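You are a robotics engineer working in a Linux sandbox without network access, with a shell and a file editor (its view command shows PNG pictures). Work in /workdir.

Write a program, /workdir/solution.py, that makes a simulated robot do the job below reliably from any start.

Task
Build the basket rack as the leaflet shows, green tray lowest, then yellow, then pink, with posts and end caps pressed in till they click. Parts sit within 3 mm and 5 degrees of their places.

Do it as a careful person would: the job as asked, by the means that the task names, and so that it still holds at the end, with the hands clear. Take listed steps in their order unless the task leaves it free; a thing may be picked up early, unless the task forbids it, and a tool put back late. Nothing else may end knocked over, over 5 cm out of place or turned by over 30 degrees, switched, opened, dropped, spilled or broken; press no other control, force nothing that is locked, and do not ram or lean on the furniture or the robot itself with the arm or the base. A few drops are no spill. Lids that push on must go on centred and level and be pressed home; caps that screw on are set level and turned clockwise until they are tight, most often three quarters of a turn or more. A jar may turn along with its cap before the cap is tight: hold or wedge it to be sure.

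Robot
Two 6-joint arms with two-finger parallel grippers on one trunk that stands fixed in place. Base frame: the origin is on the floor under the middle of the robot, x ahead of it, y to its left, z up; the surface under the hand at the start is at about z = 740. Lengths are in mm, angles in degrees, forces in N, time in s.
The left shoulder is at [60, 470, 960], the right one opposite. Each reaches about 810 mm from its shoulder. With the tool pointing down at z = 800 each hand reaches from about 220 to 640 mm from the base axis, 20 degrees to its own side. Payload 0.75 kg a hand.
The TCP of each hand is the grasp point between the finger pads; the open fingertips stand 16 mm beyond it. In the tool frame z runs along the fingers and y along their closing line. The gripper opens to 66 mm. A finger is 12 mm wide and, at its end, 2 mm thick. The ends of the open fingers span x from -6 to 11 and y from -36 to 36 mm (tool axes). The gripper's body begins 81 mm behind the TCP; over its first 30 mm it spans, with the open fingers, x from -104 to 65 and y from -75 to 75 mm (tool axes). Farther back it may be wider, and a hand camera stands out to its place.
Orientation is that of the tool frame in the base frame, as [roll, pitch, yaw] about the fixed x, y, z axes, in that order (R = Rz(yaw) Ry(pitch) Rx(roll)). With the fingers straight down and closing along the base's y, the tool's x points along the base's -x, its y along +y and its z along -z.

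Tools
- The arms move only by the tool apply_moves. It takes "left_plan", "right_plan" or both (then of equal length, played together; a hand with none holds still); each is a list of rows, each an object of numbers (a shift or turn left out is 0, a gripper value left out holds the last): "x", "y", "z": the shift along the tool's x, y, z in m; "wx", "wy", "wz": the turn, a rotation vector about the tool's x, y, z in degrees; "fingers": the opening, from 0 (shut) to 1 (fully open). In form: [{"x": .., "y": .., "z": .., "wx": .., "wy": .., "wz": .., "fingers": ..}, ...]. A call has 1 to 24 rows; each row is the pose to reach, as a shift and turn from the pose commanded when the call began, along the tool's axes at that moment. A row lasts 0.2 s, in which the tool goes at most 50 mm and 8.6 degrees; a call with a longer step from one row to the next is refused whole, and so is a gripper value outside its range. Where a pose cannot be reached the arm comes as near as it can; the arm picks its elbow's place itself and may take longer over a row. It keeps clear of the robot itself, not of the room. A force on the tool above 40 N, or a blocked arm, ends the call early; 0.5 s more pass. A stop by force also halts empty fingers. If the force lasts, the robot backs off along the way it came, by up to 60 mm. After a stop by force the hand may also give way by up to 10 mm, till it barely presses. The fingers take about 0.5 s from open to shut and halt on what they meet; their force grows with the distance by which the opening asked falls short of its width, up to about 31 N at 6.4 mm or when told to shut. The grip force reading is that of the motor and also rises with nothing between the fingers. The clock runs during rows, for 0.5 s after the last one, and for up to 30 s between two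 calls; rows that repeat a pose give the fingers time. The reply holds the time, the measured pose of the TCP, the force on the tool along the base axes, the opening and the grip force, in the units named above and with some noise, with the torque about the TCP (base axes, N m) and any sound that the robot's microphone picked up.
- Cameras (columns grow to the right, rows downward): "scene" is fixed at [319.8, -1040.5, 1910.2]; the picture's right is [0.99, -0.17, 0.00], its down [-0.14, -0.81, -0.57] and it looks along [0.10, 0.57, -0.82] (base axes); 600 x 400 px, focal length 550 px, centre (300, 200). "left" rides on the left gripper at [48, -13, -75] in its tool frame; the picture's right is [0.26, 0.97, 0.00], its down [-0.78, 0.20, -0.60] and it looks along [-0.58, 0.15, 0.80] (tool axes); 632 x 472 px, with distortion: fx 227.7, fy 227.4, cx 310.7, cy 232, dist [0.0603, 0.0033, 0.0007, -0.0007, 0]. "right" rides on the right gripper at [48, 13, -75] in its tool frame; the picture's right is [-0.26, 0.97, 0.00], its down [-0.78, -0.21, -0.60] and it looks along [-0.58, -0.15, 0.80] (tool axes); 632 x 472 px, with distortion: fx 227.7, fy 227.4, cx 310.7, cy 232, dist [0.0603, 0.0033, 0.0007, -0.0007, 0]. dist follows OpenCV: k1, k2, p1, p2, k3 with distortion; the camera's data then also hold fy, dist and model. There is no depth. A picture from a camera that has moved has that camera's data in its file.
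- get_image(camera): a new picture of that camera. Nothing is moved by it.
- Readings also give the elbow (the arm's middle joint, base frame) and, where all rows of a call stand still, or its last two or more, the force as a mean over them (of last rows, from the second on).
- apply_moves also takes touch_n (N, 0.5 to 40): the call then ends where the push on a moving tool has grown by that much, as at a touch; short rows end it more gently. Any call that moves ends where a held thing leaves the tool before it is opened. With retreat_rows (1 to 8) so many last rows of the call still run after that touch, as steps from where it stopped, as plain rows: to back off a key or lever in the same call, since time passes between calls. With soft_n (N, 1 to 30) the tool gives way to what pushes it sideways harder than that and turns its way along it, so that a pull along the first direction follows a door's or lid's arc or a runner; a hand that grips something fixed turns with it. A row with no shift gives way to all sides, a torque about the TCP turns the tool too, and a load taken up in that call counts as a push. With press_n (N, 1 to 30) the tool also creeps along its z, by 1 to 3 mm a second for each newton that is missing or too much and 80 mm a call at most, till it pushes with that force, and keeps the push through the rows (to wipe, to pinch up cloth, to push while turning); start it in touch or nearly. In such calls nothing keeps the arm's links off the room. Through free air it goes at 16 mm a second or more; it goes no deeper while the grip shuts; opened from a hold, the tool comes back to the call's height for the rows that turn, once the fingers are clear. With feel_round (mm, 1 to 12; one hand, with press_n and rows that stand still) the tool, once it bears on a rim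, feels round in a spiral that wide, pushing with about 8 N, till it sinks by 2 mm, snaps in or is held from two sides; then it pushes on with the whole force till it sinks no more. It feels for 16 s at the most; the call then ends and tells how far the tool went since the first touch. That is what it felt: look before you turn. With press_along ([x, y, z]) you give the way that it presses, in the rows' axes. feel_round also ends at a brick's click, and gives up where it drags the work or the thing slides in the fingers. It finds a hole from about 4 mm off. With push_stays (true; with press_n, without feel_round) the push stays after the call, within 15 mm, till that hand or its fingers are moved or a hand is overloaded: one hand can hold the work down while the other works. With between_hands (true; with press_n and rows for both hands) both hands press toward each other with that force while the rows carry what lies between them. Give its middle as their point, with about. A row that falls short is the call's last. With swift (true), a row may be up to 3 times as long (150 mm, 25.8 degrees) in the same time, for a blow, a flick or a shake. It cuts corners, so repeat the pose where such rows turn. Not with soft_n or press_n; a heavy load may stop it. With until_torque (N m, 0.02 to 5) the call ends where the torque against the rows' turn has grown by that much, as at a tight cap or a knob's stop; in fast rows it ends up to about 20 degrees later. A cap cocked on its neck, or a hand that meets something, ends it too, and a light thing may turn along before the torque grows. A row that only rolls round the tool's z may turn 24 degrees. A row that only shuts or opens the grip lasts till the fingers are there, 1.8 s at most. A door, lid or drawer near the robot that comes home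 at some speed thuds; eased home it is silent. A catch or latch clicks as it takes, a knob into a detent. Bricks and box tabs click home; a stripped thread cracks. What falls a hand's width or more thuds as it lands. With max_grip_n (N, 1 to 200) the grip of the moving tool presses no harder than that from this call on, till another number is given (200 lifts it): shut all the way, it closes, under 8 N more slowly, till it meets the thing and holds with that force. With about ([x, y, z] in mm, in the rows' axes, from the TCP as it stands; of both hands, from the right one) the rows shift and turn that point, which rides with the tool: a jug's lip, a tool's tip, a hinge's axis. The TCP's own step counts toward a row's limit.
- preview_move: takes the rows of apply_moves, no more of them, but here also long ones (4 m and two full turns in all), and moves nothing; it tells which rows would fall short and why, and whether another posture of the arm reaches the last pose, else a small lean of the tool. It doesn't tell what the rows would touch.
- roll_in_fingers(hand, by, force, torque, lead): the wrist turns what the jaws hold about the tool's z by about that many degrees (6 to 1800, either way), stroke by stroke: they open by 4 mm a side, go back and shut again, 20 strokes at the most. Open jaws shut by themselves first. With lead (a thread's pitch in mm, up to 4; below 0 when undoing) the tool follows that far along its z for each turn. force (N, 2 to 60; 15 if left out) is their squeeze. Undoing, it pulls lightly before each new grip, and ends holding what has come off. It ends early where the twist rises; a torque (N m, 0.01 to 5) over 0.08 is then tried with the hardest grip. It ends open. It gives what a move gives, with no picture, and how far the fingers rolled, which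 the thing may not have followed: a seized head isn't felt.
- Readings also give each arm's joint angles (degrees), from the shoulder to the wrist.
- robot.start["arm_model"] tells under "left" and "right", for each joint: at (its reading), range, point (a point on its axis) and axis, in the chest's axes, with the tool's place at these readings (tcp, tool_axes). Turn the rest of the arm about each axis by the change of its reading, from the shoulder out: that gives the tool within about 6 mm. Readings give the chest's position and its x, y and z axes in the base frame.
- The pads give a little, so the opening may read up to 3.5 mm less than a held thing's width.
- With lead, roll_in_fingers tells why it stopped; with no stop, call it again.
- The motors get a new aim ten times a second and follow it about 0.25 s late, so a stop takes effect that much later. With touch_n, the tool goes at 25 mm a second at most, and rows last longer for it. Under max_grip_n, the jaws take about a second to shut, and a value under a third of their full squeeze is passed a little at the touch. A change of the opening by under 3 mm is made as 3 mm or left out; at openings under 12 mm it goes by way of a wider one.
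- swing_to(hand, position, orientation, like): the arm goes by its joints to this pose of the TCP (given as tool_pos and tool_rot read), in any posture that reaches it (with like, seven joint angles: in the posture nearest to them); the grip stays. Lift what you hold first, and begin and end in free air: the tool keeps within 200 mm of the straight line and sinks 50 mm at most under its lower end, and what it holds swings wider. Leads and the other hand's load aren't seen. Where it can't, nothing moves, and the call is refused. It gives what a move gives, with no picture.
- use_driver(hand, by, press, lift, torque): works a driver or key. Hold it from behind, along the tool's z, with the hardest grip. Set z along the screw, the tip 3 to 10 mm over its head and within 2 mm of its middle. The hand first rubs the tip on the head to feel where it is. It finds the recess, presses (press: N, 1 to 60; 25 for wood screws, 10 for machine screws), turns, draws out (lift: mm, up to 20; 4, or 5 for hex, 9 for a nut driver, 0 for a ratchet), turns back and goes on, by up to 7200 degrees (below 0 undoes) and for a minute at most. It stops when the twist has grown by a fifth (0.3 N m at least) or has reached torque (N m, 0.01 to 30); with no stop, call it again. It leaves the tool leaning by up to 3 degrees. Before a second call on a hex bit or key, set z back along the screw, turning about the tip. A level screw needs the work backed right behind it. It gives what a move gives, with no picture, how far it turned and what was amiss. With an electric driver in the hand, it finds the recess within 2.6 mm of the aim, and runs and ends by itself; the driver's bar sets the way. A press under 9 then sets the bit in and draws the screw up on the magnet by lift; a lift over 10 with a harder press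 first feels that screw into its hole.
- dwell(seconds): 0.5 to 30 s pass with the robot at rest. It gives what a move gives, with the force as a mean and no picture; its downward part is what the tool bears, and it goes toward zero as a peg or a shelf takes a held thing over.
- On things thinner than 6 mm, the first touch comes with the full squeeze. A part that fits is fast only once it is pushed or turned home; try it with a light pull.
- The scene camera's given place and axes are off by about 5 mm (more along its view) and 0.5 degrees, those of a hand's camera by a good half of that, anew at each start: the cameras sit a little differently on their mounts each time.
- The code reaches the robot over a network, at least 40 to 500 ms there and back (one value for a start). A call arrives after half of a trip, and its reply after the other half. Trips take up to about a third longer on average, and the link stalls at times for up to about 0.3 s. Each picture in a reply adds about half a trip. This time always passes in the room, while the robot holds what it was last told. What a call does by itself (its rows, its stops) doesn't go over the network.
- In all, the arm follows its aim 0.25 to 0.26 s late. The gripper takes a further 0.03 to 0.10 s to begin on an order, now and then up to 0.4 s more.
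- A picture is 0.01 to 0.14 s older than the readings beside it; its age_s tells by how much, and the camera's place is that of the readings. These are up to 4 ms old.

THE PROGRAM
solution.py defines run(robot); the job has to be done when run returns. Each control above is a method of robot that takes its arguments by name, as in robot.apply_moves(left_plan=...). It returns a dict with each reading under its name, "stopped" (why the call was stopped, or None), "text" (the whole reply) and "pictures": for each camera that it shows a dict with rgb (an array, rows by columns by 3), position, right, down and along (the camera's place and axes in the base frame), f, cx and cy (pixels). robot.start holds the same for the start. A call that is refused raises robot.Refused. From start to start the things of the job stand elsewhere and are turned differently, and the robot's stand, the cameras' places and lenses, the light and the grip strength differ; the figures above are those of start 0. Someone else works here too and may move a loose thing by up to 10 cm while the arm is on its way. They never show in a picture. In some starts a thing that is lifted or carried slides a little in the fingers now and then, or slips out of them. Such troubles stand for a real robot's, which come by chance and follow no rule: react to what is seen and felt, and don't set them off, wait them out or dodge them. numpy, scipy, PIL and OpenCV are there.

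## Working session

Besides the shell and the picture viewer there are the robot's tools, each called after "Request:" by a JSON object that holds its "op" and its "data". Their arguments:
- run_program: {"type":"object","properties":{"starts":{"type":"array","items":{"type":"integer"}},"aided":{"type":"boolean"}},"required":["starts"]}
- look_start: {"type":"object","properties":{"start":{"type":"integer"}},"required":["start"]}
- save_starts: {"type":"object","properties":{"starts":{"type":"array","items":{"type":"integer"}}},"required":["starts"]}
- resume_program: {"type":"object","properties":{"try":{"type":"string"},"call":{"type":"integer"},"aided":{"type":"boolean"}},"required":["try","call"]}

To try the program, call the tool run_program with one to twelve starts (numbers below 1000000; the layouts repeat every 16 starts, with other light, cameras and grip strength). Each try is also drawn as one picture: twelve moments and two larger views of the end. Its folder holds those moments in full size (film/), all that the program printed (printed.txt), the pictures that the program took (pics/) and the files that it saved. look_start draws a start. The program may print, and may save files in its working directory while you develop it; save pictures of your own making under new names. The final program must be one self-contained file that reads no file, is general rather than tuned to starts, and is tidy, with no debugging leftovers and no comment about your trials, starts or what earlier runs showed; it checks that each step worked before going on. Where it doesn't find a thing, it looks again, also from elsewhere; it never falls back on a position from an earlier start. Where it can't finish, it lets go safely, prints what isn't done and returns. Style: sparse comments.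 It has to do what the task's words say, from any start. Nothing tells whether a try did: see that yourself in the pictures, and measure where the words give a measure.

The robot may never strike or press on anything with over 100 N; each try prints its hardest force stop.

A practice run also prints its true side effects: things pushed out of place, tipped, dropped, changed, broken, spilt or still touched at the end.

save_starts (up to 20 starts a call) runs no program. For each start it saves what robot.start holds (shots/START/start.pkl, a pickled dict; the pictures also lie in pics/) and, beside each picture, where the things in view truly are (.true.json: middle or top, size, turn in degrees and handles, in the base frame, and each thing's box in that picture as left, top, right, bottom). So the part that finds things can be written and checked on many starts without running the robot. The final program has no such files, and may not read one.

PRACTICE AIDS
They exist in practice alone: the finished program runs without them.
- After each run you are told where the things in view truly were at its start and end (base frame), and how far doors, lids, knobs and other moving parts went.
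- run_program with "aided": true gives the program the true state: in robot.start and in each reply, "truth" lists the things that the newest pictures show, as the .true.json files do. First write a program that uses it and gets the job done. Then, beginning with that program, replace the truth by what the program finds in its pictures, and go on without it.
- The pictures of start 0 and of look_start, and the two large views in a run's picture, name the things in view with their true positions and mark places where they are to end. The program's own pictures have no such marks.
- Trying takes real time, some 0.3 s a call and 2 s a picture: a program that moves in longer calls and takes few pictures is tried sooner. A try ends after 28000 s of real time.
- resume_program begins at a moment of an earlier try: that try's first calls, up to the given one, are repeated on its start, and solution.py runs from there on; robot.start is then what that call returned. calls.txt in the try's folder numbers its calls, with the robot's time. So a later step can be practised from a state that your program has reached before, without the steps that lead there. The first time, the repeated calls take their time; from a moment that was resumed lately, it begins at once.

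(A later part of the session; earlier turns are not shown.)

View /workdir/start0/pics/000_scene.png

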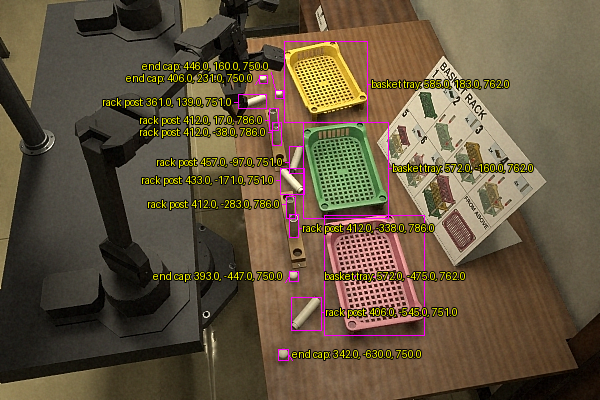

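Request:
{"op": "run_program", "data": {"starts": [0,1,2,3,4,5,6,7], "aided": true}}

```text
start 0: the program ran to its end; ended at 59 s after 44 calls; force stops 0; side effects: none; picture: runs/012_start0/film.png
truly, at the start (base frame, mm): basket tray middle [572.0, -160.0, 762.0], turned -90.0 degrees; basket tray middle [585.0, 183.0, 762.0], turned -81.0 degrees; basket tray middle [572.0, -475.0, 762.0], turned -90.0 degrees; rack post middle [361.0, 139.0, 751.0], turned -162.0 degrees; rack post middle [412.0, 17.0, 786.0], turned -90.0 degrees; rack post middle [412.0, -38.0, 786.0], turned -90.0 degrees; rack post middle [457.0, -97.0, 751.0], turned 66.0 degrees; rack post middle [433.0, -171.0, 751.0], turned -63.0 degrees; rack post middle [412.0, -283.0, 786.0], turned -90.0 degrees; rack post middle [412.0, -338.0, 786.0], turned -90.0 degrees; rack post middle [406.0, -545.0, 751.0], turned -138.0 degrees; end cap middle [406.0, 231.0, 750.0], turned -120.0 degrees; end cap middle [446.0, 160.0, 750.0], turned 107.0 degrees; end cap middle [393.0, -447.0, 750.0], turned -100.0 degrees; end cap middle [342.0, -630.0, 750.0], turned 91.0 degrees
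truly, at the end (base frame, mm): basket tray middle [572.0, -160.0, 762.0], turned -90.0 degrees; basket tray middle [585.0, 183.0, 762.0], turned -81.0 degrees; basket tray middle [572.0, -475.0, 762.0], turned -90.0 degrees; rack post middle [361.0, 139.0, 751.0], turned -162.0 degrees; rack post middle [412.0, 17.0, 786.0], turned -90.0 degrees; rack post middle [412.0, -38.0, 786.0], turned -90.0 degrees; rack post middle [457.0, -97.0, 751.0], turned 66.0 degrees; rack post middle [433.0, -171.0, 751.0], turned -63.0 degrees; rack post middle [412.0, -283.0, 786.0], turned -90.0 degrees; rack post middle [412.0, -338.0, 786.0], turned -90.0 degrees; rack post middle [406.0, -545.0, 751.0], turned -138.0 degrees; end cap middle [406.0, 231.0, 750.0], turned -120.0 degrees; end cap middle [446.0, 160.0, 750.0], turned 107.0 degrees; end cap middle [393.0, -447.0, 750.0], turned -100.0 degrees; end cap middle [342.0, -630.0, 750.0], turned 91.0 degrees
cal 0.698145866394043 [[576.0, -161.1, -90.1], [590.2, 182.4, -81.3], [575.3, -476.6, -90.1]] r2:0.4 r2:0.4 r0:0.7 r2:0.6 r0:0.5 r2:0.3 r0:0.4 r2:0.5 r0:0.8 r2:0.7 r0:0.1 r0:0.7 r0:0.4 r2:0.4 r0:0.3 r1:0.8 r0:1.2 r1:0.7 l1:0.5 l1:0.4 l0:0.3 l1:0.5 l1:0.3 l0:0.4 l1:0.8 l0:0.3 l1:0.2

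start 1: the program ran to its end; ended at 55 s after 44 calls; force stops 0; side effects: none; picture: runs/012_start1/film.png
truly, at the start (base frame, mm): basket tray middle [542.0, -198.0, 762.0], turned -93.0 degrees; basket tray middle [611.0, 129.0, 762.0], turned -73.0 degrees; basket tray middle [511.0, -537.0, 762.0], turned -90.0 degrees; rack post middle [350.0, 87.0, 751.0], turned 87.0 degrees; rack post middle [362.0, -33.0, 786.0], turned -90.0 degrees; rack post middle [362.0, -88.0, 786.0], turned -90.0 degrees; rack post middle [353.0, -201.0, 750.0], turned -114.0 degrees; rack post middle [350.0, -233.0, 750.0], turned 86.0 degrees; rack post middle [362.0, -333.0, 786.0], turned -90.0 degrees; rack post middle [362.0, -388.0, 786.0], turned -90.0 degrees; rack post middle [362.0, -443.0, 786.0], turned -90.0 degrees; end cap middle [448.0, 115.0, 750.0], turned -87.0 degrees; end cap middle [457.0, 69.0, 750.0], turned -102.0 degrees; end cap middle [299.0, -371.0, 750.0], turned 66.0 degrees; end cap middle [365.0, -593.0, 750.0], turned 103.0 degrees; leaflet middle [786.0, -278.0, 873.0], turned -99.0 degrees
truly, at the end (base frame, mm): basket tray middle [542.0, -198.0, 762.0], turned -93.0 degrees; basket tray middle [611.0, 129.0, 762.0], turned -73.0 degrees; basket tray middle [511.0, -537.0, 762.0], turned -90.0 degrees; rack post middle [350.0, 87.0, 751.0], turned 87.0 degrees; rack post middle [362.0, -33.0, 786.0], turned -90.0 degrees; rack post middle [362.0, -88.0, 786.0], turned -90.0 degrees; rack post middle [353.0, -201.0, 750.0], turned -114.0 degrees; rack post middle [350.0, -233.0, 750.0], turned 86.0 degrees; rack post middle [362.0, -333.0, 786.0], turned -90.0 degrees; rack post middle [362.0, -388.0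, 786.0], turned -90.0 degrees; rack post middle [362.0, -443.0, 786.0], turned -90.0 degrees; end cap middle [448.0, 115.0, 750.0], turned -87.0 degrees; end cap middle [457.0, 69.0, 750.0], turned -102.0 degrees; end cap middle [299.0, -371.0, 750.0], turned 66.0 degrees; end cap middle [365.0, -593.0, 750.0], turned 103.0 degrees
cal 0.7193307876586914 [[540.9, -195.7, -93.1], [609.1, 132.0, -72.7], [511.5, -535.7, -89.8]] r2:0.3 r2:0.4 r0:0.5 r2:0.2 r0:0.6 r0:0.2 r0:0.2 r0:0.5 r0:0.5 r0:1.2 r0:0.8 r1:1.2 r1:0.3 l1:70.5 l1:0.7 l1:2.3 l1:0.6 l1:0.5 l1:0.3 l0:0.3 l1:2.5 l1:0.5

start 2: the program ran to its end; ended at 51 s after 44 calls; force stops 0; side effects: none; picture: runs/012_start2/film.png
truly, at the start (base frame, mm): basket tray middle [592.0, -204.0, 762.0], turned -94.0 degrees; basket tray middle [585.0, 152.0, 762.0], turned -85.0 degrees; basket tray middle [621.0, -520.0, 762.0], turned 5.0 degrees; rack post middle [412.0, 72.0, 786.0], turned -90.0 degrees; rack post middle [412.0, 17.0, 786.0], turned -90.0 degrees; rack post middle [412.0, -38.0, 786.0], turned -90.0 degrees; rack post middle [423.0, -162.0, 751.0], turned -175.0 degrees; rack post middle [452.0, -232.0, 751.0], turned -83.0 degrees; rack post middle [412.0, -283.0, 786.0], turned -90.0 degrees; rack post middle [412.0, -338.0, 786.0], turned -90.0 degrees; rack post middle [337.0, -310.0, 751.0], turned 81.0 degrees; end cap middle [339.0, 76.0, 750.0], turned 170.0 degrees; end cap middle [508.0, -26.0, 750.0], turned -120.0 degrees; end cap middle [438.0, -453.0, 750.0], turned -109.0 degrees; end cap middle [385.0, -510.0, 750.0], turned -43.0 degrees
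truly, at the end (base frame, mm): basket tray middle [592.0, -204.0, 762.0], turned -94.0 degrees; basket tray middle [585.0, 152.0, 762.0], turned -85.0 degrees; basket tray middle [621.0, -520.0, 762.0], turned 5.0 degrees; rack post middle [412.0, 72.0, 786.0], turned -90.0 degrees; rack post middle [412.0, 17.0, 786.0], turned -90.0 degrees; rack post middle [412.0, -38.0, 786.0], turned -90.0 degrees; rack post middle [423.0, -162.0, 751.0], turned -175.0 degrees; rack post middle [452.0, -232.0, 751.0], turned -83.0 degrees; rack post middle [412.0, -283.0, 786.0], turned -90.0 degrees; rack post middle [412.0, -338.0, 786.0], turned -90.0 degrees; rack post middle [337.0, -310.0, 751.0], turned 81.0 degrees; end cap middle [339.0, 76.0, 750.0], turned 170.0 degrees; end cap middle [508.0, -26.0, 750.0], turned -120.0 degrees; end cap middle [438.0, -453.0, 750.0], turned -109.0 degrees; end cap middle [385.0, -510.0, 750.0], turned -43.0 degrees
cal 0.8882133960723877 [[594.9, -201.9, -94.0], [586.8, 154.9, -84.9], [624.5, -518.0, 5.7]] r2:0.6 r2:0.4 r0:0.3 r2:0.5 r0:0.9 r2:0.9 r0:0.7 r0:1.2 r0:0.3 r2:0.9 r0:0.5 r0:0.6 r2:0.6 r0:0.3 r1:0.9 r1:0.4 l1:0.5 l1:1.2 l1:0.7 l1:0.4 l1:0.8 l1:0.7 l0:0.6 l1:0.7 l0:0.2 l1:0.3

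start 3: the program ran to its end; ended at 51 s after 44 calls; force stops 0; side effects: none; picture: runs/012_start3/film.png
truly, at the start (base frame, mm): basket tray middle [577.0, -162.0, 762.0], turned -89.0 degrees; basket tray middle [703.0, 163.0, 762.0], turned -100.0 degrees; basket tray middle [577.0, -464.0, 762.0], turned -88.0 degrees; rack post middle [412.0, 72.0, 786.0], turned -90.0 degrees; rack post middle [412.0, 17.0, 786.0], turned -90.0 degrees; rack post middle [370.0, -75.0, 751.0], turned 71.0 degrees; rack post middle [414.0, -154.0, 751.0], turned -110.0 degrees; rack post middle [461.0, -189.0, 751.0], turned 68.0 degrees; rack post middle [412.0, -283.0, 786.0], turned -90.0 degrees; rack post middle [412.0, -338.0, 786.0], turned -90.0 degrees; rack post middle [347.0, -376.0, 751.0], turned 108.0 degrees; end cap middle [413.0, 175.0, 750.0], turned -111.0 degrees; end cap middle [385.0, 125.0, 750.0], turned 23.0 degrees; end cap middle [515.0, -657.0, 750.0], turned -62.0 degrees; end cap middle [332.0, -593.0, 750.0], turned 164.0 degrees; leaflet middle [806.0, -248.0, 873.0], turned -97.0 degrees
truly, at the end (base frame, mm): basket tray middle [577.0, -162.0, 762.0], turned -89.0 degrees; basket tray middle [703.0, 163.0, 762.0], turned -100.0 degrees; basket tray middle [577.0, -464.0, 762.0], turned -88.0 degrees; rack post middle [412.0, 72.0, 786.0], turned -90.0 degrees; rack post middle [412.0, 17.0, 786.0], turned -90.0 degrees; rack post middle [370.0, -75.0, 751.0], turned 71.0 degrees; rack post middle [414.0, -154.0, 751.0], turned -110.0 degrees; rack post middle [461.0, -189.0, 751.0], turned 68.0 degrees; rack post middle [412.0, -283.0, 786.0], turned -90.0 degrees; rack post middle [412.0, -338.0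, 786.0], turned -90.0 degrees; rack post middle [347.0, -376.0, 751.0], turned 108.0 degrees; end cap middle [413.0, 175.0, 750.0], turned -111.0 degrees; end cap middle [385.0, 125.0, 750.0], turned 23.0 degrees; end cap middle [515.0, -657.0, 750.0], turned -62.0 degrees; end cap middle [332.0, -593.0, 750.0], turned 164.0 degrees
cal 1.2702631950378418 [[584.2, -153.3, -88.3], [706.5, 174.0, -99.4], [588.1, -456.1, -87.7]] r2:0.7 r2:0.2 r0:0.4 r2:0.4 r0:0.5 r2:0.4 r0:0.5 r1:13.0 r2:0.8 r0:0.4 r2:0.6 r0:0.3 r1:1.6 r0:0.6 r0:0.4 r2:0.5 r0:0.4 r1:0.2 r1:0.5 l1:0.8 l1:0.2 l1:0.2 l1:0.3 l1:0.2 l0:0.3 l0:0.2

start 4: the program ran to its end; ended at 55 s after 44 calls; force stops 0; side effects: none; picture: runs/012_start4/film.png
truly, at the start (base frame, mm): basket tray middle [610.0, -161.0, 762.0], turned -85.0 degrees; basket tray middle [617.0, 178.0, 762.0], turned -82.0 degrees; basket tray middle [631.0, -549.0, 762.0], turned 95.0 degrees; rack post middle [483.0, 65.0, 751.0], turned 89.0 degrees; rack post middle [412.0, 18.0, 786.0], turned -90.0 degrees; rack post middle [412.0, -37.0, 786.0], turned -90.0 degrees; rack post middle [468.0, -182.0, 751.0], turned -93.0 degrees; rack post middle [415.0, -139.0, 750.0], turned -106.0 degrees; rack post middle [359.0, -248.0, 751.0], turned 65.0 degrees; rack post middle [412.0, -337.0, 786.0], turned -90.0 degrees; rack post middle [445.0, -463.0, 751.0], turned 27.0 degrees; end cap middle [370.0, 142.0, 750.0], turned -80.0 degrees; end cap middle [438.0, 147.0, 750.0], turned -99.0 degrees; end cap middle [452.0, -575.0, 750.0], turned -51.0 degrees; end cap middle [374.0, -619.0, 750.0], turned -81.0 degrees
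truly, at the end (base frame, mm): basket tray middle [610.0, -161.0, 762.0], turned -85.0 degrees; basket tray middle [617.0, 178.0, 762.0], turned -82.0 degrees; basket tray middle [631.0, -549.0, 762.0], turned 95.0 degrees; rack post middle [483.0, 65.0, 751.0], turned 89.0 degrees; rack post middle [412.0, 18.0, 786.0], turned -90.0 degrees; rack post middle [412.0, -37.0, 786.0], turned -90.0 degrees; rack post middle [468.0, -182.0, 751.0], turned -93.0 degrees; rack post middle [415.0, -139.0, 750.0], turned -106.0 degrees; rack post middle [359.0, -248.0, 751.0], turned 65.0 degrees; rack post middle [412.0, -337.0, 786.0], turned -90.0 degrees; rack post middle [445.0, -463.0, 751.0], turned 27.0 degrees; end cap middle [370.0, 142.0, 750.0], turned -80.0 degrees; end cap middle [438.0, 147.0, 750.0], turned -99.0 degrees; end cap middle [452.0, -575.0, 750.0], turned -51.0 degrees; end cap middle [374.0, -619.0, 750.0], turned -81.0 degrees
cal 1.431849479675293 [[611.6, -160.4, -84.5], [616.3, 179.0, -81.8], [634.2, -548.7, 95.9]] r2:0.5 r2:0.3 r0:0.6 r2:0.4 r0:0.7 r0:0.3 r2:0.3 r0:0.2 r0:0.3 r0:0.4 r0:0.5 r2:0.4 r0:0.5 r1:0.2 r0:1.2 r1:0.4 l1:70.7 l1:0.5 l1:0.7 l0:0.3 l1:0.4 l1:0.7 l0:0.4 l1:0.7 l0:0.4 l1:0.3

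start 5: the program ran to its end; ended at 65 s after 44 calls; force stops 0; side effects: none; picture: runs/012_start5/film.png
truly, at the start (base frame, mm): basket tray middle [594.0, -180.0, 762.0], turned -90.0 degrees; basket tray middle [598.0, 138.0, 762.0], turned -92.0 degrees; basket tray middle [583.0, -493.0, 762.0], turned -89.0 degrees; rack post middle [412.0, 72.0, 786.0], turned -90.0 degrees; rack post middle [412.0, 17.0, 786.0], turned -90.0 degrees; rack post middle [412.0, -38.0, 786.0], turned -90.0 degrees; rack post middle [410.0, -172.0, 750.0], turned 54.0 degrees; rack post middle [412.0, -228.0, 786.0], turned -90.0 degrees; rack post middle [412.0, -283.0, 786.0], turned -90.0 degrees; rack post middle [412.0, -338.0, 786.0], turned -90.0 degrees; rack post middle [436.0, -444.0, 751.0], turned -117.0 degrees; end cap middle [333.0, 197.0, 750.0], turned -82.0 degrees; end cap middle [348.0, -31.0, 750.0], turned 169.0 degrees; end cap middle [373.0, -488.0, 750.0], turned -173.0 degrees; end cap middle [449.0, -603.0, 750.0], turned 84.0 degrees
truly, at the end (base frame, mm): basket tray middle [594.0, -180.0, 762.0], turned -90.0 degrees; basket tray middle [598.0, 138.0, 762.0], turned -92.0 degrees; basket tray middle [583.0, -493.0, 762.0], turned -89.0 degrees; rack post middle [412.0, 72.0, 786.0], turned -90.0 degrees; rack post middle [412.0, 17.0, 786.0], turned -90.0 degrees; rack post middle [412.0, -38.0, 786.0], turned -90.0 degrees; rack post middle [410.0, -172.0, 750.0], turned 54.0 degrees; rack post middle [412.0, -228.0, 786.0], turned -90.0 degrees; rack post middle [412.0, -283.0, 786.0], turned -90.0 degrees; rack post middle [412.0, -338.0, 786.0], turned -90.0 degrees; rack post middle [436.0, -444.0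, 751.0], turned -117.0 degrees; end cap middle [333.0, 197.0, 750.0], turned -82.0 degrees; end cap middle [348.0, -31.0, 750.0], turned 169.0 degrees; end cap middle [373.0, -488.0, 750.0], turned -173.0 degrees; end cap middle [449.0, -603.0, 750.0], turned 84.0 degrees
cal 0.6625087261199951 [[596.6, -176.2, -89.7], [598.4, 142.8, -91.4], [588.3, -489.9, -88.5]] r2:0.9 r2:0.2 r0:0.4 r2:0.6 r0:0.6 r2:0.2 r0:0.3 r0:0.3 r0:0.3 r0:0.5 r0:0.3 r2:0.4 r0:0.3 r1:0.7 r1:0.5 l1:56.6 l1:0.8 l1:1.1 l1:0.2 l0:0.3 l1:0.3 l1:0.3 l0:0.5 l1:0.6 l0:0.3 l1:0.2

start 6: the program ran to its end; ended at 50 s after 44 calls; force stops 0; side effects: none; picture: runs/012_start6/film.png
truly, at the start (base frame, mm): basket tray middle [580.0, -165.0, 762.0], turned -88.0 degrees; basket tray middle [568.0, 170.0, 762.0], turned -87.0 degrees; basket tray middle [599.0, -487.0, 762.0], turned -95.0 degrees; rack post middle [360.0, 156.0, 751.0], turned -144.0 degrees; rack post middle [412.0, 17.0, 786.0], turned -90.0 degrees; rack post middle [412.0, -38.0, 786.0], turned -90.0 degrees; rack post middle [403.0, -137.0, 750.0], turned -103.0 degrees; rack post middle [452.0, -213.0, 751.0], turned 92.0 degrees; rack post middle [412.0, -283.0, 786.0], turned -90.0 degrees; rack post middle [412.0, -338.0, 786.0], turned -90.0 degrees; rack post middle [460.0, -517.0, 751.0], turned 72.0 degrees; end cap middle [435.0, 260.0, 750.0], turned -91.0 degrees; end cap middle [447.0, 146.0, 750.0], turned -99.0 degrees; end cap middle [337.0, -333.0, 750.0], turned -175.0 degrees; end cap middle [392.0, -574.0, 750.0], turned -48.0 degrees
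truly, at the end (base frame, mm): basket tray middle [580.0, -165.0, 762.0], turned -88.0 degrees; basket tray middle [568.0, 170.0, 762.0], turned -87.0 degrees; basket tray middle [599.0, -487.0, 762.0], turned -95.0 degrees; rack post middle [360.0, 156.0, 751.0], turned -144.0 degrees; rack post middle [412.0, 17.0, 786.0], turned -90.0 degrees; rack post middle [412.0, -38.0, 786.0], turned -90.0 degrees; rack post middle [403.0, -137.0, 750.0], turned -103.0 degrees; rack post middle [452.0, -213.0, 751.0], turned 92.0 degrees; rack post middle [412.0, -283.0, 786.0], turned -90.0 degrees; rack post middle [412.0, -338.0, 786.0], turned -90.0 degrees; rack post middle [460.0, -517.0, 751.0], turned 72.0 degrees; end cap middle [435.0, 260.0, 750.0], turned -91.0 degrees; end cap middle [447.0, 146.0, 750.0], turned -99.0 degrees; end cap middle [337.0, -333.0, 750.0], turned -175.0 degrees; end cap middle [392.0, -574.0, 750.0], turned -48.0 degrees
cal 1.1753301620483398 [[581.2, -165.6, -87.7], [569.5, 169.4, -87.2], [600.5, -488.1, -94.4]] r2:0.4 r2:0.4 r0:0.5 r2:0.2 r0:0.3 r2:0.3 r0:0.3 r2:0.3 r0:0.2 r0:0.5 r0:0.4 r0:0.5 r2:0.3 r0:0.3 r1:0.5 r1:0.8 l1:70.7 l1:0.7 l1:0.4 l1:0.3 l1:0.4 l1:0.3 l0:0.4 l1:0.8 l0:0.3 l1:0.4

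start 7: the program ran to its end; ended at 51 s after 44 calls; force stops 0; side effects: none; picture: runs/012_start7/film.png
truly, at the start (base frame, mm): basket tray middle [572.0, -160.0, 762.0], turned -90.0 degrees; basket tray middle [568.0, 166.0, 762.0], turned -94.0 degrees; basket tray middle [580.0, -470.0, 762.0], turned -91.0 degrees; rack post middle [412.0, 73.0, 786.0], turned -90.0 degrees; rack post middle [412.0, 18.0, 786.0], turned -90.0 degrees; rack post middle [412.0, -37.0, 786.0], turned -90.0 degrees; rack post middle [439.0, -135.0, 751.0], turned 20.0 degrees; rack post middle [442.0, -198.0, 751.0], turned 108.0 degrees; rack post middle [412.0, -282.0, 786.0], turned -90.0 degrees; rack post middle [337.0, -260.0, 782.0], turned -96.0 degrees; rack post middle [443.0, -428.0, 751.0], turned -116.0 degrees; end cap middle [364.0, 128.0, 750.0], turned -73.0 degrees; end cap middle [440.0, 140.0, 750.0], turned -126.0 degrees; end cap middle [380.0, -558.0, 750.0], turned -39.0 degrees; end cap middle [424.0, -607.0, 750.0], turned 143.0 degrees
truly, at the end (base frame, mm): basket tray middle [572.0, -160.0, 762.0], turned -90.0 degrees; basket tray middle [568.0, 166.0, 762.0], turned -94.0 degrees; basket tray middle [580.0, -470.0, 762.0], turned -91.0 degrees; rack post middle [412.0, 73.0, 786.0], turned -90.0 degrees; rack post middle [412.0, 18.0, 786.0], turned -90.0 degrees; rack post middle [412.0, -37.0, 786.0], turned -90.0 degrees; rack post middle [439.0, -135.0, 751.0], turned 20.0 degrees; rack post middle [442.0, -198.0, 751.0], turned 108.0 degrees; rack post middle [412.0, -282.0, 786.0], turned -90.0 degrees; rack post middle [337.0, -260.0, 782.0], turned -96.0 degrees; rack post middle [443.0, -428.0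, 751.0], turned -116.0 degrees; end cap middle [364.0, 128.0, 750.0], turned -73.0 degrees; end cap middle [440.0, 140.0, 750.0], turned -126.0 degrees; end cap middle [380.0, -558.0, 750.0], turned -39.0 degrees; end cap middle [424.0, -607.0, 750.0], turned 143.0 degrees
cal 0.712932825088501 [[572.6, -160.6, -90.3], [570.2, 165.4, -94.6], [578.9, -471.4, -91.6]] r2:0.4 r2:0.3 r0:0.4 r2:0.5 r0:1.1 r2:0.6 r0:0.4 r0:0.3 r2:0.4 r0:0.3 r0:0.6 r0:0.2 r2:0.4 r0:0.4 r1:1.2 r0:1.1 r1:1.1 l1:84.1 l1:0.6 l1:0.7 l1:0.4 l1:0.4 l1:0.5 l0:0.4 l1:1.2 l0:0.2 l1:0.4
```

Request:
{"op": "run_program", "data": {"starts": [8,9,10,11,12,13,14,15], "aided": true}}

```text
start 8: the program ran to its end; ended at 51 s after 44 calls; force stops 0; side effects: none; picture: runs/013_start8/film.png
truly, at the start (base frame, mm): basket tray middle [591.0, -147.0, 762.0], turned -87.0 degrees; basket tray middle [562.0, 181.0, 762.0], turned -97.0 degrees; basket tray middle [584.0, -500.0, 762.0], turned -88.0 degrees; rack post middle [356.0, 114.0, 751.0], turned -70.0 degrees; rack post middle [412.0, 17.0, 786.0], turned -90.0 degrees; rack post middle [412.0, -38.0, 786.0], turned -90.0 degrees; rack post middle [417.0, -182.0, 751.0], turned 81.0 degrees; rack post middle [466.0, -253.0, 751.0], turned -92.0 degrees; rack post middle [412.0, -283.0, 786.0], turned -90.0 degrees; rack post middle [412.0, -338.0, 786.0], turned -90.0 degrees; rack post middle [380.0, -450.0, 750.0], turned -123.0 degrees; end cap middle [331.0, 203.0, 750.0], turned -105.0 degrees; end cap middle [426.0, 176.0, 750.0], turned 114.0 degrees; end cap middle [416.0, -491.0, 750.0], turned -107.0 degrees; end cap middle [458.0, -588.0, 750.0], turned 52.0 degrees
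truly, at the end (base frame, mm): basket tray middle [591.0, -147.0, 762.0], turned -87.0 degrees; basket tray middle [562.0, 181.0, 762.0], turned -97.0 degrees; basket tray middle [584.0, -500.0, 762.0], turned -88.0 degrees; rack post middle [356.0, 114.0, 751.0], turned -70.0 degrees; rack post middle [412.0, 17.0, 786.0], turned -90.0 degrees; rack post middle [412.0, -38.0, 786.0], turned -90.0 degrees; rack post middle [417.0, -182.0, 751.0], turned 81.0 degrees; rack post middle [466.0, -253.0, 751.0], turned -92.0 degrees; rack post middle [412.0, -283.0, 786.0], turned -90.0 degrees; rack post middle [412.0, -338.0, 786.0], turned -90.0 degrees; rack post middle [380.0, -450.0, 750.0], turned -123.0 degrees; end cap middle [331.0, 203.0, 750.0], turned -105.0 degrees; end cap middle [426.0, 176.0, 750.0], turned 114.0 degrees; end cap middle [416.0, -491.0, 750.0], turned -107.0 degrees; end cap middle [458.0, -588.0, 750.0], turned 52.0 degrees
cal 0.5878863334655762 [[596.1, -140.9, -86.2], [565.7, 187.3, -96.2], [591.5, -494.9, -88.1]] r2:0.7 r2:0.4 r0:0.5 r2:0.3 r0:0.4 r2:0.4 r0:0.6 r0:0.9 r0:0.1 r0:0.6 r0:0.3 r2:0.3 r0:0.3 r1:1.3 r0:0.9 r1:1.6 l1:56.8 l1:1.5 l1:0.5 l1:0.2 l0:0.4 l1:0.2 l0:0.4 l1:0.7 l0:0.3 l1:0.4

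start 9: the program ran to its end; ended at 62 s after 44 calls; force stops 0; side effects: none; picture: runs/013_start9/film.png
truly, at the start (base frame, mm): basket tray middle [606.0, -157.0, 762.0], turned -93.0 degrees; basket tray middle [583.0, 190.0, 762.0], turned -83.0 degrees; basket tray middle [751.0, -516.0, 762.0], turned -79.0 degrees; rack post middle [336.0, 132.0, 751.0], turned -83.0 degrees; rack post middle [412.0, 18.0, 786.0], turned -90.0 degrees; rack post middle [412.0, -37.0, 786.0], turned -90.0 degrees; rack post middle [420.0, -128.0, 754.0], turned -173.0 degrees; rack post middle [407.0, -164.0, 750.0], turned 124.0 degrees; rack post middle [412.0, -282.0, 786.0], turned -90.0 degrees; rack post middle [412.0, -337.0, 786.0], turned -90.0 degrees; rack post middle [522.0, -360.0, 751.0], turned -146.0 degrees; end cap middle [397.0, 204.0, 750.0], turned -94.0 degrees; end cap middle [447.0, 172.0, 750.0], turned -100.0 degrees; end cap middle [347.0, -429.0, 750.0], turned -88.0 degrees; end cap middle [400.0, -496.0, 750.0], turned 27.0 degrees
truly, at the end (base frame, mm): basket tray middle [606.0, -157.0, 762.0], turned -93.0 degrees; basket tray middle [583.0, 190.0, 762.0], turned -83.0 degrees; basket tray middle [751.0, -516.0, 762.0], turned -79.0 degrees; rack post middle [336.0, 132.0, 751.0], turned -83.0 degrees; rack post middle [412.0, 18.0, 786.0], turned -90.0 degrees; rack post middle [412.0, -37.0, 786.0], turned -90.0 degrees; rack post middle [420.0, -128.0, 754.0], turned -173.0 degrees; rack post middle [407.0, -164.0, 750.0], turned 124.0 degrees; rack post middle [412.0, -282.0, 786.0], turned -90.0 degrees; rack post middle [412.0, -337.0, 786.0], turned -90.0 degrees; rack post middle [522.0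, -360.0, 751.0], turned -146.0 degrees; end cap middle [397.0, 204.0, 750.0], turned -94.0 degrees; end cap middle [447.0, 172.0, 750.0], turned -100.0 degrees; end cap middle [347.0, -429.0, 750.0], turned -88.0 degrees; end cap middle [400.0, -496.0, 750.0], turned 27.0 degrees
cal 0.8254852294921875 [[605.2, -157.6, -93.2], [583.3, 189.3, -83.6], [748.7, -518.2, -79.3]] r2:0.3 r2:0.4 r0:0.3 r2:0.2 r0:0.4 r0:0.4 r0:0.4 r0:0.3 r0:0.6 r0:0.9 r0:0.5 r1:0.6 r0:0.8 r1:1.4 l1:56.0 l1:0.6 l1:0.7 l1:0.3 l0:0.3 l1:0.8 l1:0.3 l0:0.3 l1:0.6 l0:0.1

start 10: the program ran to its end; ended at 64 s after 44 calls; force stops 0; side effects: none; picture: runs/013_start10/film.png
truly, at the start (base frame, mm): basket tray middle [571.0, -171.0, 762.0], turned -92.0 degrees; basket tray middle [572.0, 155.0, 762.0], turned -90.0 degrees; basket tray middle [619.0, -510.0, 762.0], turned -81.0 degrees; rack post middle [411.0, 127.0, 751.0], turned 84.0 degrees; rack post middle [412.0, 17.0, 786.0], turned -90.0 degrees; rack post middle [412.0, -38.0, 786.0], turned -90.0 degrees; rack post middle [444.0, -175.0, 751.0], turned 98.0 degrees; rack post middle [412.0, -228.0, 786.0], turned -90.0 degrees; rack post middle [412.0, -283.0, 786.0], turned -90.0 degrees; rack post middle [412.0, -338.0, 786.0], turned -90.0 degrees; rack post middle [437.0, -423.0, 754.0], turned -69.0 degrees; end cap middle [432.0, 192.0, 750.0], turned -110.0 degrees; end cap middle [429.0, 147.0, 750.0], turned 82.0 degrees; end cap middle [345.0, -397.0, 750.0], turned 161.0 degrees; end cap middle [458.0, -469.0, 750.0], turned -15.0 degrees
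truly, at the end (base frame, mm): basket tray middle [571.0, -171.0, 762.0], turned -92.0 degrees; basket tray middle [572.0, 155.0, 762.0], turned -90.0 degrees; basket tray middle [619.0, -510.0, 762.0], turned -81.0 degrees; rack post middle [411.0, 127.0, 751.0], turned 84.0 degrees; rack post middle [412.0, 17.0, 786.0], turned -90.0 degrees; rack post middle [412.0, -38.0, 786.0], turned -90.0 degrees; rack post middle [444.0, -175.0, 751.0], turned 98.0 degrees; rack post middle [412.0, -228.0, 786.0], turned -90.0 degrees; rack post middle [412.0, -283.0, 786.0], turned -90.0 degrees; rack post middle [412.0, -338.0, 786.0], turned -90.0 degrees; rack post middle [437.0, -423.0, 754.0], turned -69.0 degrees; end cap middle [432.0, 192.0, 750.0], turned -110.0 degrees; end cap middle [429.0, 147.0, 750.0], turned 82.0 degrees; end cap middle [345.0, -397.0, 750.0], turned 161.0 degrees; end cap middle [458.0, -469.0, 750.0], turned -15.0 degrees
cal 0.5945742130279541 [[567.1, -166.7, -91.9], [566.3, 159.6, -89.6], [618.3, -505.8, -81.1]] r2:0.3 r2:0.3 r0:0.4 r2:0.2 r0:0.2 r2:0.3 r0:0.5 r0:0.1 r0:0.4 r0:0.6 r0:0.4 r2:0.3 r0:0.4 r1:0.8 r1:0.6 l1:84.6 l1:0.8 l1:0.5 l1:0.5 l1:0.5 l1:0.3 l0:0.4 l1:0.8 l0:0.4 l1:0.3

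start 11: the program ran to its end; ended at 51 s after 44 calls; force stops 0; side effects: none; picture: runs/013_start11/film.png
truly, at the start (base frame, mm): basket tray middle [581.0, -170.0, 762.0], turned -93.0 degrees; basket tray middle [603.0, 199.0, 762.0], turned -84.0 degrees; basket tray middle [564.0, -490.0, 762.0], turned -92.0 degrees; rack post middle [441.0, 115.0, 750.0], turned 87.0 degrees; rack post middle [455.0, 37.0, 751.0], turned 86.0 degrees; rack post middle [412.0, -37.0, 786.0], turned -90.0 degrees; rack post middle [447.0, -97.0, 751.0], turned -103.0 degrees; rack post middle [381.0, -168.0, 751.0], turned 55.0 degrees; rack post middle [412.0, -282.0, 786.0], turned -90.0 degrees; rack post middle [412.0, -337.0, 786.0], turned -90.0 degrees; rack post middle [412.0, -392.0, 786.0], turned -90.0 degrees; end cap middle [351.0, 124.0, 750.0], turned -91.0 degrees; end cap middle [393.0, 167.0, 750.0], turned -100.0 degrees; end cap middle [351.0, -471.0, 750.0], turned 102.0 degrees; end cap middle [379.0, -602.0, 750.0], turned 166.0 degrees
truly, at the end (base frame, mm): basket tray middle [581.0, -170.0, 762.0], turned -93.0 degrees; basket tray middle [603.0, 199.0, 762.0], turned -84.0 degrees; basket tray middle [564.0, -490.0, 762.0], turned -92.0 degrees; rack post middle [441.0, 115.0, 750.0], turned 87.0 degrees; rack post middle [455.0, 37.0, 751.0], turned 86.0 degrees; rack post middle [412.0, -37.0, 786.0], turned -90.0 degrees; rack post middle [447.0, -97.0, 751.0], turned -103.0 degrees; rack post middle [381.0, -168.0, 751.0], turned 55.0 degrees; rack post middle [412.0, -282.0, 786.0], turned -90.0 degrees; rack post middle [412.0, -337.0, 786.0], turned -90.0 degrees; rack post middle [412.0, -392.0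, 786.0], turned -90.0 degrees; end cap middle [393.0, 167.0, 750.0], turned -100.0 degrees; end cap middle [351.0, -471.0, 750.0], turned 102.0 degrees; end cap middle [379.0, -602.0, 750.0], turned 166.0 degrees
cal 0.61769700050354 [[580.6, -166.3, -92.6], [601.5, 203.4, -83.4], [563.6, -487.0, -91.4]] r2:0.6 r2:0.3 r0:0.4 r2:0.9 r0:0.5 r2:0.4 r0:0.3 r0:0.2 r0:0.3 r0:0.6 r0:0.3 r2:0.5 r0:0.3 r1:0.5 r0:1.2 r1:0.5 l1:0.8 l1:0.5 l1:0.7 l0:0.3 l1:0.4 l1:0.6 l0:0.5 l1:1.0 l0:0.2 l1:0.4

start 12: the program ran to its end; ended at 56 s after 44 calls; force stops 0; side effects: none; picture: runs/013_start12/film.png
truly, at the start (base frame, mm): basket tray middle [541.0, -199.0, 762.0], turned -91.0 degrees; basket tray middle [562.0, 108.0, 762.0], turned -93.0 degrees; basket tray middle [552.0, -554.0, 762.0], turned -82.0 degrees; rack post middle [331.0, 80.0, 751.0], turned -127.0 degrees; rack post middle [310.0, -77.0, 751.0], turned -126.0 degrees; rack post middle [324.0, -123.0, 751.0], turned -102.0 degrees; rack post middle [370.0, -195.0, 750.0], turned -64.0 degrees; rack post middle [353.0, -232.0, 751.0], turned 87.0 degrees; rack post middle [362.0, -333.0, 786.0], turned -90.0 degrees; rack post middle [315.0, -446.0, 751.0], turned 77.0 degrees; rack post middle [362.0, -443.0, 786.0], turned -90.0 degrees; end cap middle [361.0, 189.0, 750.0], turned -122.0 degrees; end cap middle [416.0, 103.0, 750.0], turned -70.0 degrees; end cap middle [392.0, -547.0, 750.0], turned -103.0 degrees; end cap middle [366.0, -638.0, 750.0], turned 97.0 degrees
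truly, at the end (base frame, mm): basket tray middle [541.0, -199.0, 762.0], turned -91.0 degrees; basket tray middle [562.0, 108.0, 762.0], turned -93.0 degrees; basket tray middle [552.0, -554.0, 762.0], turned -82.0 degrees; rack post middle [331.0, 80.0, 751.0], turned -127.0 degrees; rack post middle [310.0, -77.0, 751.0], turned -126.0 degrees; rack post middle [324.0, -123.0, 751.0], turned -102.0 degrees; rack post middle [370.0, -195.0, 750.0], turned -64.0 degrees; rack post middle [353.0, -232.0, 751.0], turned 87.0 degrees; rack post middle [362.0, -333.0, 786.0], turned -90.0 degrees; rack post middle [315.0, -446.0, 751.0], turned 77.0 degrees; rack post middle [362.0, -443.0, 786.0], turned -90.0 degrees; end cap middle [361.0, 189.0, 750.0], turned -122.0 degrees; end cap middle [416.0, 103.0, 750.0], turned -70.0 degrees; end cap middle [392.0, -547.0, 750.0], turned -103.0 degrees; end cap middle [366.0, -638.0, 750.0], turned 97.0 degrees
cal 0.5623884201049805 [[534.1, -200.9, -91.4], [556.0, 105.5, -92.8], [542.9, -557.5, -81.8]] r2:0.6 r2:0.3 r0:0.6 r2:0.5 r0:1.4 r0:0.6 r0:0.3 r0:1.1 r0:1.0 r0:0.9 r0:0.5 r1:0.5 r1:0.6 l1:0.3 l1:0.3 l1:0.3 l1:0.4 l1:0.4 l0:0.5 l1:0.4 l0:0.2 l1:0.2

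start 13: the program ran to its end; ended at 51 s after 44 calls; force stops 0; side effects: none; picture: runs/013_start13/film.png
truly, at the start (base frame, mm): basket tray middle [593.0, -139.0, 762.0], turned -90.0 degrees; basket tray middle [620.0, 188.0, 762.0], turned -88.0 degrees; basket tray middle [792.0, -424.0, 762.0], turned 88.0 degrees; rack post middle [454.0, 186.0, 751.0], turned 75.0 degrees; rack post middle [462.0, 67.0, 786.0], turned -90.0 degrees; rack post middle [462.0, 12.0, 786.0], turned -90.0 degrees; rack post middle [449.0, -104.0, 751.0], turned 77.0 degrees; rack post middle [462.0, -178.0, 786.0], turned -90.0 degrees; rack post middle [462.0, -233.0, 786.0], turned -90.0 degrees; rack post middle [425.0, -293.0, 751.0], turned -102.0 degrees; rack post middle [428.0, -491.0, 751.0], turned -93.0 degrees; end cap middle [389.0, 244.0, 750.0], turned -129.0 degrees; end cap middle [451.0, 209.0, 750.0], turned 21.0 degrees; end cap middle [540.0, -404.0, 750.0], turned -80.0 degrees; end cap middle [480.0, -463.0, 750.0], turned 25.0 degrees
truly, at the end (base frame, mm): basket tray middle [593.0, -139.0, 762.0], turned -90.0 degrees; basket tray middle [620.0, 188.0, 762.0], turned -88.0 degrees; basket tray middle [792.0, -424.0, 762.0], turned 88.0 degrees; rack post middle [454.0, 186.0, 751.0], turned 75.0 degrees; rack post middle [462.0, 67.0, 786.0], turned -90.0 degrees; rack post middle [462.0, 12.0, 786.0], turned -90.0 degrees; rack post middle [449.0, -104.0, 751.0], turned 77.0 degrees; rack post middle [462.0, -178.0, 786.0], turned -90.0 degrees; rack post middle [462.0, -233.0, 786.0], turned -90.0 degrees; rack post middle [425.0, -293.0, 751.0], turned -102.0 degrees; rack post middle [428.0, -491.0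, 751.0], turned -93.0 degrees; end cap middle [540.0, -404.0, 750.0], turned -80.0 degrees; end cap middle [480.0, -463.0, 750.0], turned 25.0 degrees
cal 0.6251235008239746 [[593.7, -142.5, -90.1], [622.4, 185.4, -88.4], [792.3, -428.1, 88.2]] r2:0.3 r2:0.3 r2:0.4 r0:0.6 r2:0.4 r0:0.3 r0:0.3 r2:0.2 r0:0.2 r2:0.9 r0:0.5 r0:0.3 r0:0.3 r1:0.6 r0:0.9 r1:0.9 l1:0.6 l1:0.3 l1:0.7 l0:0.5 l1:0.4 l1:0.3 l0:0.5 l1:0.9 l0:0.1 l1:0.2

start 14: the program ran to its end; ended at 61 s after 44 calls; force stops 0; side effects: none; picture: runs/013_start14/film.png
truly, at the start (base frame, mm): basket tray middle [600.0, -178.0, 762.0], turned -94.0 degrees; basket tray middle [592.0, 196.0, 762.0], turned -94.0 degrees; basket tray middle [669.0, -556.0, 762.0], turned 5.0 degrees; rack post middle [350.0, -41.0, 751.0], turned 90.0 degrees; rack post middle [441.0, 25.0, 782.0], turned -67.0 degrees; rack post middle [412.0, -38.0, 786.0], turned -90.0 degrees; rack post middle [426.0, -141.0, 750.0], turned -85.0 degrees; rack post middle [426.0, -181.0, 750.0], turned 65.0 degrees; rack post middle [412.0, -283.0, 786.0], turned -90.0 degrees; rack post middle [467.0, -280.0, 751.0], turned 96.0 degrees; rack post middle [463.0, -518.0, 751.0], turned 179.0 degrees; end cap middle [367.0, 109.0, 750.0], turned -63.0 degrees; end cap middle [460.0, 160.0, 750.0], turned -95.0 degrees; end cap middle [480.0, -450.0, 750.0], turned -61.0 degrees; end cap middle [353.0, -499.0, 750.0], turned 10.0 degrees
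truly, at the end (base frame, mm): basket tray middle [600.0, -178.0, 762.0], turned -94.0 degrees; basket tray middle [592.0, 196.0, 762.0], turned -94.0 degrees; basket tray middle [669.0, -556.0, 762.0], turned 5.0 degrees; rack post middle [350.0, -41.0, 751.0], turned 90.0 degrees; rack post middle [441.0, 25.0, 782.0], turned -67.0 degrees; rack post middle [412.0, -38.0, 786.0], turned -90.0 degrees; rack post middle [426.0, -141.0, 750.0], turned -85.0 degrees; rack post middle [426.0, -181.0, 750.0], turned 65.0 degrees; rack post middle [412.0, -283.0, 786.0], turned -90.0 degrees; rack post middle [467.0, -280.0, 751.0], turned 96.0 degrees; rack post middle [463.0, -518.0, 751.0], turned 179.0 degrees; end cap middle [367.0, 109.0, 750.0], turned -63.0 degrees; end cap middle [460.0, 160.0, 750.0], turned -95.0 degrees; end cap middle [480.0, -450.0, 750.0], turned -61.0 degrees; end cap middle [353.0, -499.0, 750.0], turned 10.0 degrees
cal 0.5735728740692139 [[595.0, -174.1, -94.3], [586.4, 200.7, -93.8], [665.3, -552.4, 5.2]] r2:0.3 r2:0.5 r0:0.2 r2:0.3 r0:0.7 r2:1.2 r0:0.5 r0:0.4 r0:0.3 r0:0.6 r0:0.5 r0:0.6 r1:0.5 r1:0.6 l1:0.6 l1:0.4 l1:0.7 l1:0.4 l1:1.3 l0:0.4 l1:0.4 l0:0.6 l1:1.0

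start 15: the program ran to its end; ended at 48 s after 44 calls; force stops 0; side effects: none; picture: runs/013_start15/film.png
truly, at the start (base frame, mm): basket tray middle [579.0, -172.0, 762.0], turned -86.0 degrees; basket tray middle [594.0, 186.0, 762.0], turned -82.0 degrees; basket tray middle [604.0, -488.0, 762.0], turned -101.0 degrees; rack post middle [457.0, 88.0, 751.0], turned 72.0 degrees; rack post middle [412.0, 17.0, 786.0], turned -90.0 degrees; rack post middle [358.0, -83.0, 751.0], turned -65.0 degrees; rack post middle [412.0, -93.0, 786.0], turned -90.0 degrees; rack post middle [401.0, -151.0, 750.0], turned -57.0 degrees; rack post middle [412.0, -283.0, 786.0], turned -90.0 degrees; rack post middle [412.0, -338.0, 786.0], turned -90.0 degrees; rack post middle [434.0, -440.0, 751.0], turned 171.0 degrees; end cap middle [394.0, 153.0, 750.0], turned -101.0 degrees; end cap middle [453.0, 223.0, 750.0], turned -169.0 degrees; end cap middle [408.0, -485.0, 750.0], turned -103.0 degrees; end cap middle [366.0, -562.0, 750.0], turned 90.0 degrees
truly, at the end (base frame, mm): basket tray middle [579.0, -172.0, 762.0], turned -86.0 degrees; basket tray middle [594.0, 186.0, 762.0], turned -82.0 degrees; basket tray middle [604.0, -488.0, 762.0], turned -101.0 degrees; rack post middle [457.0, 88.0, 751.0], turned 72.0 degrees; rack post middle [412.0, 17.0, 786.0], turned -90.0 degrees; rack post middle [358.0, -83.0, 751.0], turned -65.0 degrees; rack post middle [412.0, -93.0, 786.0], turned -90.0 degrees; rack post middle [401.0, -151.0, 750.0], turned -57.0 degrees; rack post middle [412.0, -283.0, 786.0], turned -90.0 degrees; rack post middle [412.0, -338.0, 786.0], turned -90.0 degrees; rack post middle [434.0,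 -440.0, 751.0], turned 171.0 degrees; end cap middle [453.0, 223.0, 750.0], turned -169.0 degrees; end cap middle [408.0, -485.0, 750.0], turned -103.0 degrees; end cap middle [366.0, -562.0, 750.0], turned 90.0 degrees
cal 0.6054627895355225 [[578.0, -178.1, -86.1], [595.3, 179.3, -82.4], [600.6, -495.2, -101.6]] r2:0.8 r2:0.4 r0:1.6 r2:2.0 r0:2.3 r2:2.0 r0:1.1 r0:2.0 r0:0.4 r0:1.0 r0:0.5 r2:0.4 r0:1.4 r1:1.4 r0:2.0 l1:57.2 l1:2.2 l1:2.0 l0:0.6 l1:0.2 l0:0.2 l1:2.7 l0:0.8
```

```bash
cd /workdir; ls runs/008*/pics | tr '\n' ' '; cat dev/mont.py; tail -3 runs/012_start0/calls.txt
```

```text
000_left.json 000_left.png 000_right.json 000_right.png 000_scene.json 000_scene.png 003_right.json 003_right.png 006_right.json 006_right.png 008_right.json 008_right.png 010_right.json 010_right.png 013_right.json 013_right.png 016_right.json 016_right.png 018_right.json 018_right.png 021_right.json 021_right.png 024_right.json 024_right.png 036_right.json 036_right.png 038_right.json 038_right.png 042_right.json 042_right.png 049_right.json 049_right.png 051_right.json 051_right.png 054_right.json 054_right.png 062_right.json 062_right.png 064_right.json 064_right.png 068_right.json 068_right.png 070_right.json 070_right.png 073_right.json 073_right.png 084_right.json 084_right.png 087_right.json 087_right.png 089_right.json 089_right.png 096_right.json 096_right.png 099_right.json 099_right.png 101_right.json 101_right.png 110_right.json 110_right.png 113_right.json 113_right.png 116_right.json 116_right.png import sys
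from PIL import Image, ImageDraw
def mont(files,out,cols=3,scale=1.0,rot=True,crop=None):
    ims=[]
    for f in files:
        im=Image.open(f).convert('RGB') if isinstance(f,str) else Image.fromarray(f)
        if crop: im=im.crop(crop)
        if rot and (not isinstance(f,str) or 'scene' not in f): im=im.rotate(180)
        im=im.resize((int(im.width*scale),int(im.height*scale)),Image.LANCZOS)
        if isinstance(f,str): ImageDraw.Draw(im).text((3,3),f.split('/')[-1],fill=(0,255,255))
        ims.append(im)
    w=max(i.width for i in ims);h=max(i.height for i in ims)
    M=Image.new('RGB',(w*cols,h*((len(ims)+cols-1)//cols)))
    for k,im in enumerate(ims): M.paste(im,((k%cols)*w,(k//cols)*h))
    M.save(out)
if __name__=='__main__':
    mont(sys.argv[4:],sys.argv[1],int(sys.argv[2]),float(sys.argv[3]))
42 55.3 s get_image
43 57.8 s swing_to
44 58.7 s get_image
```

```bash
cd /workdir; d=$(ls -d runs/008*)/pics; python3 dev/mont.py v/a.png 2 1 $d/038_right.png $d/049_right.png $d/089_right.png $d/101_right.png
```

```text
(no output)
```

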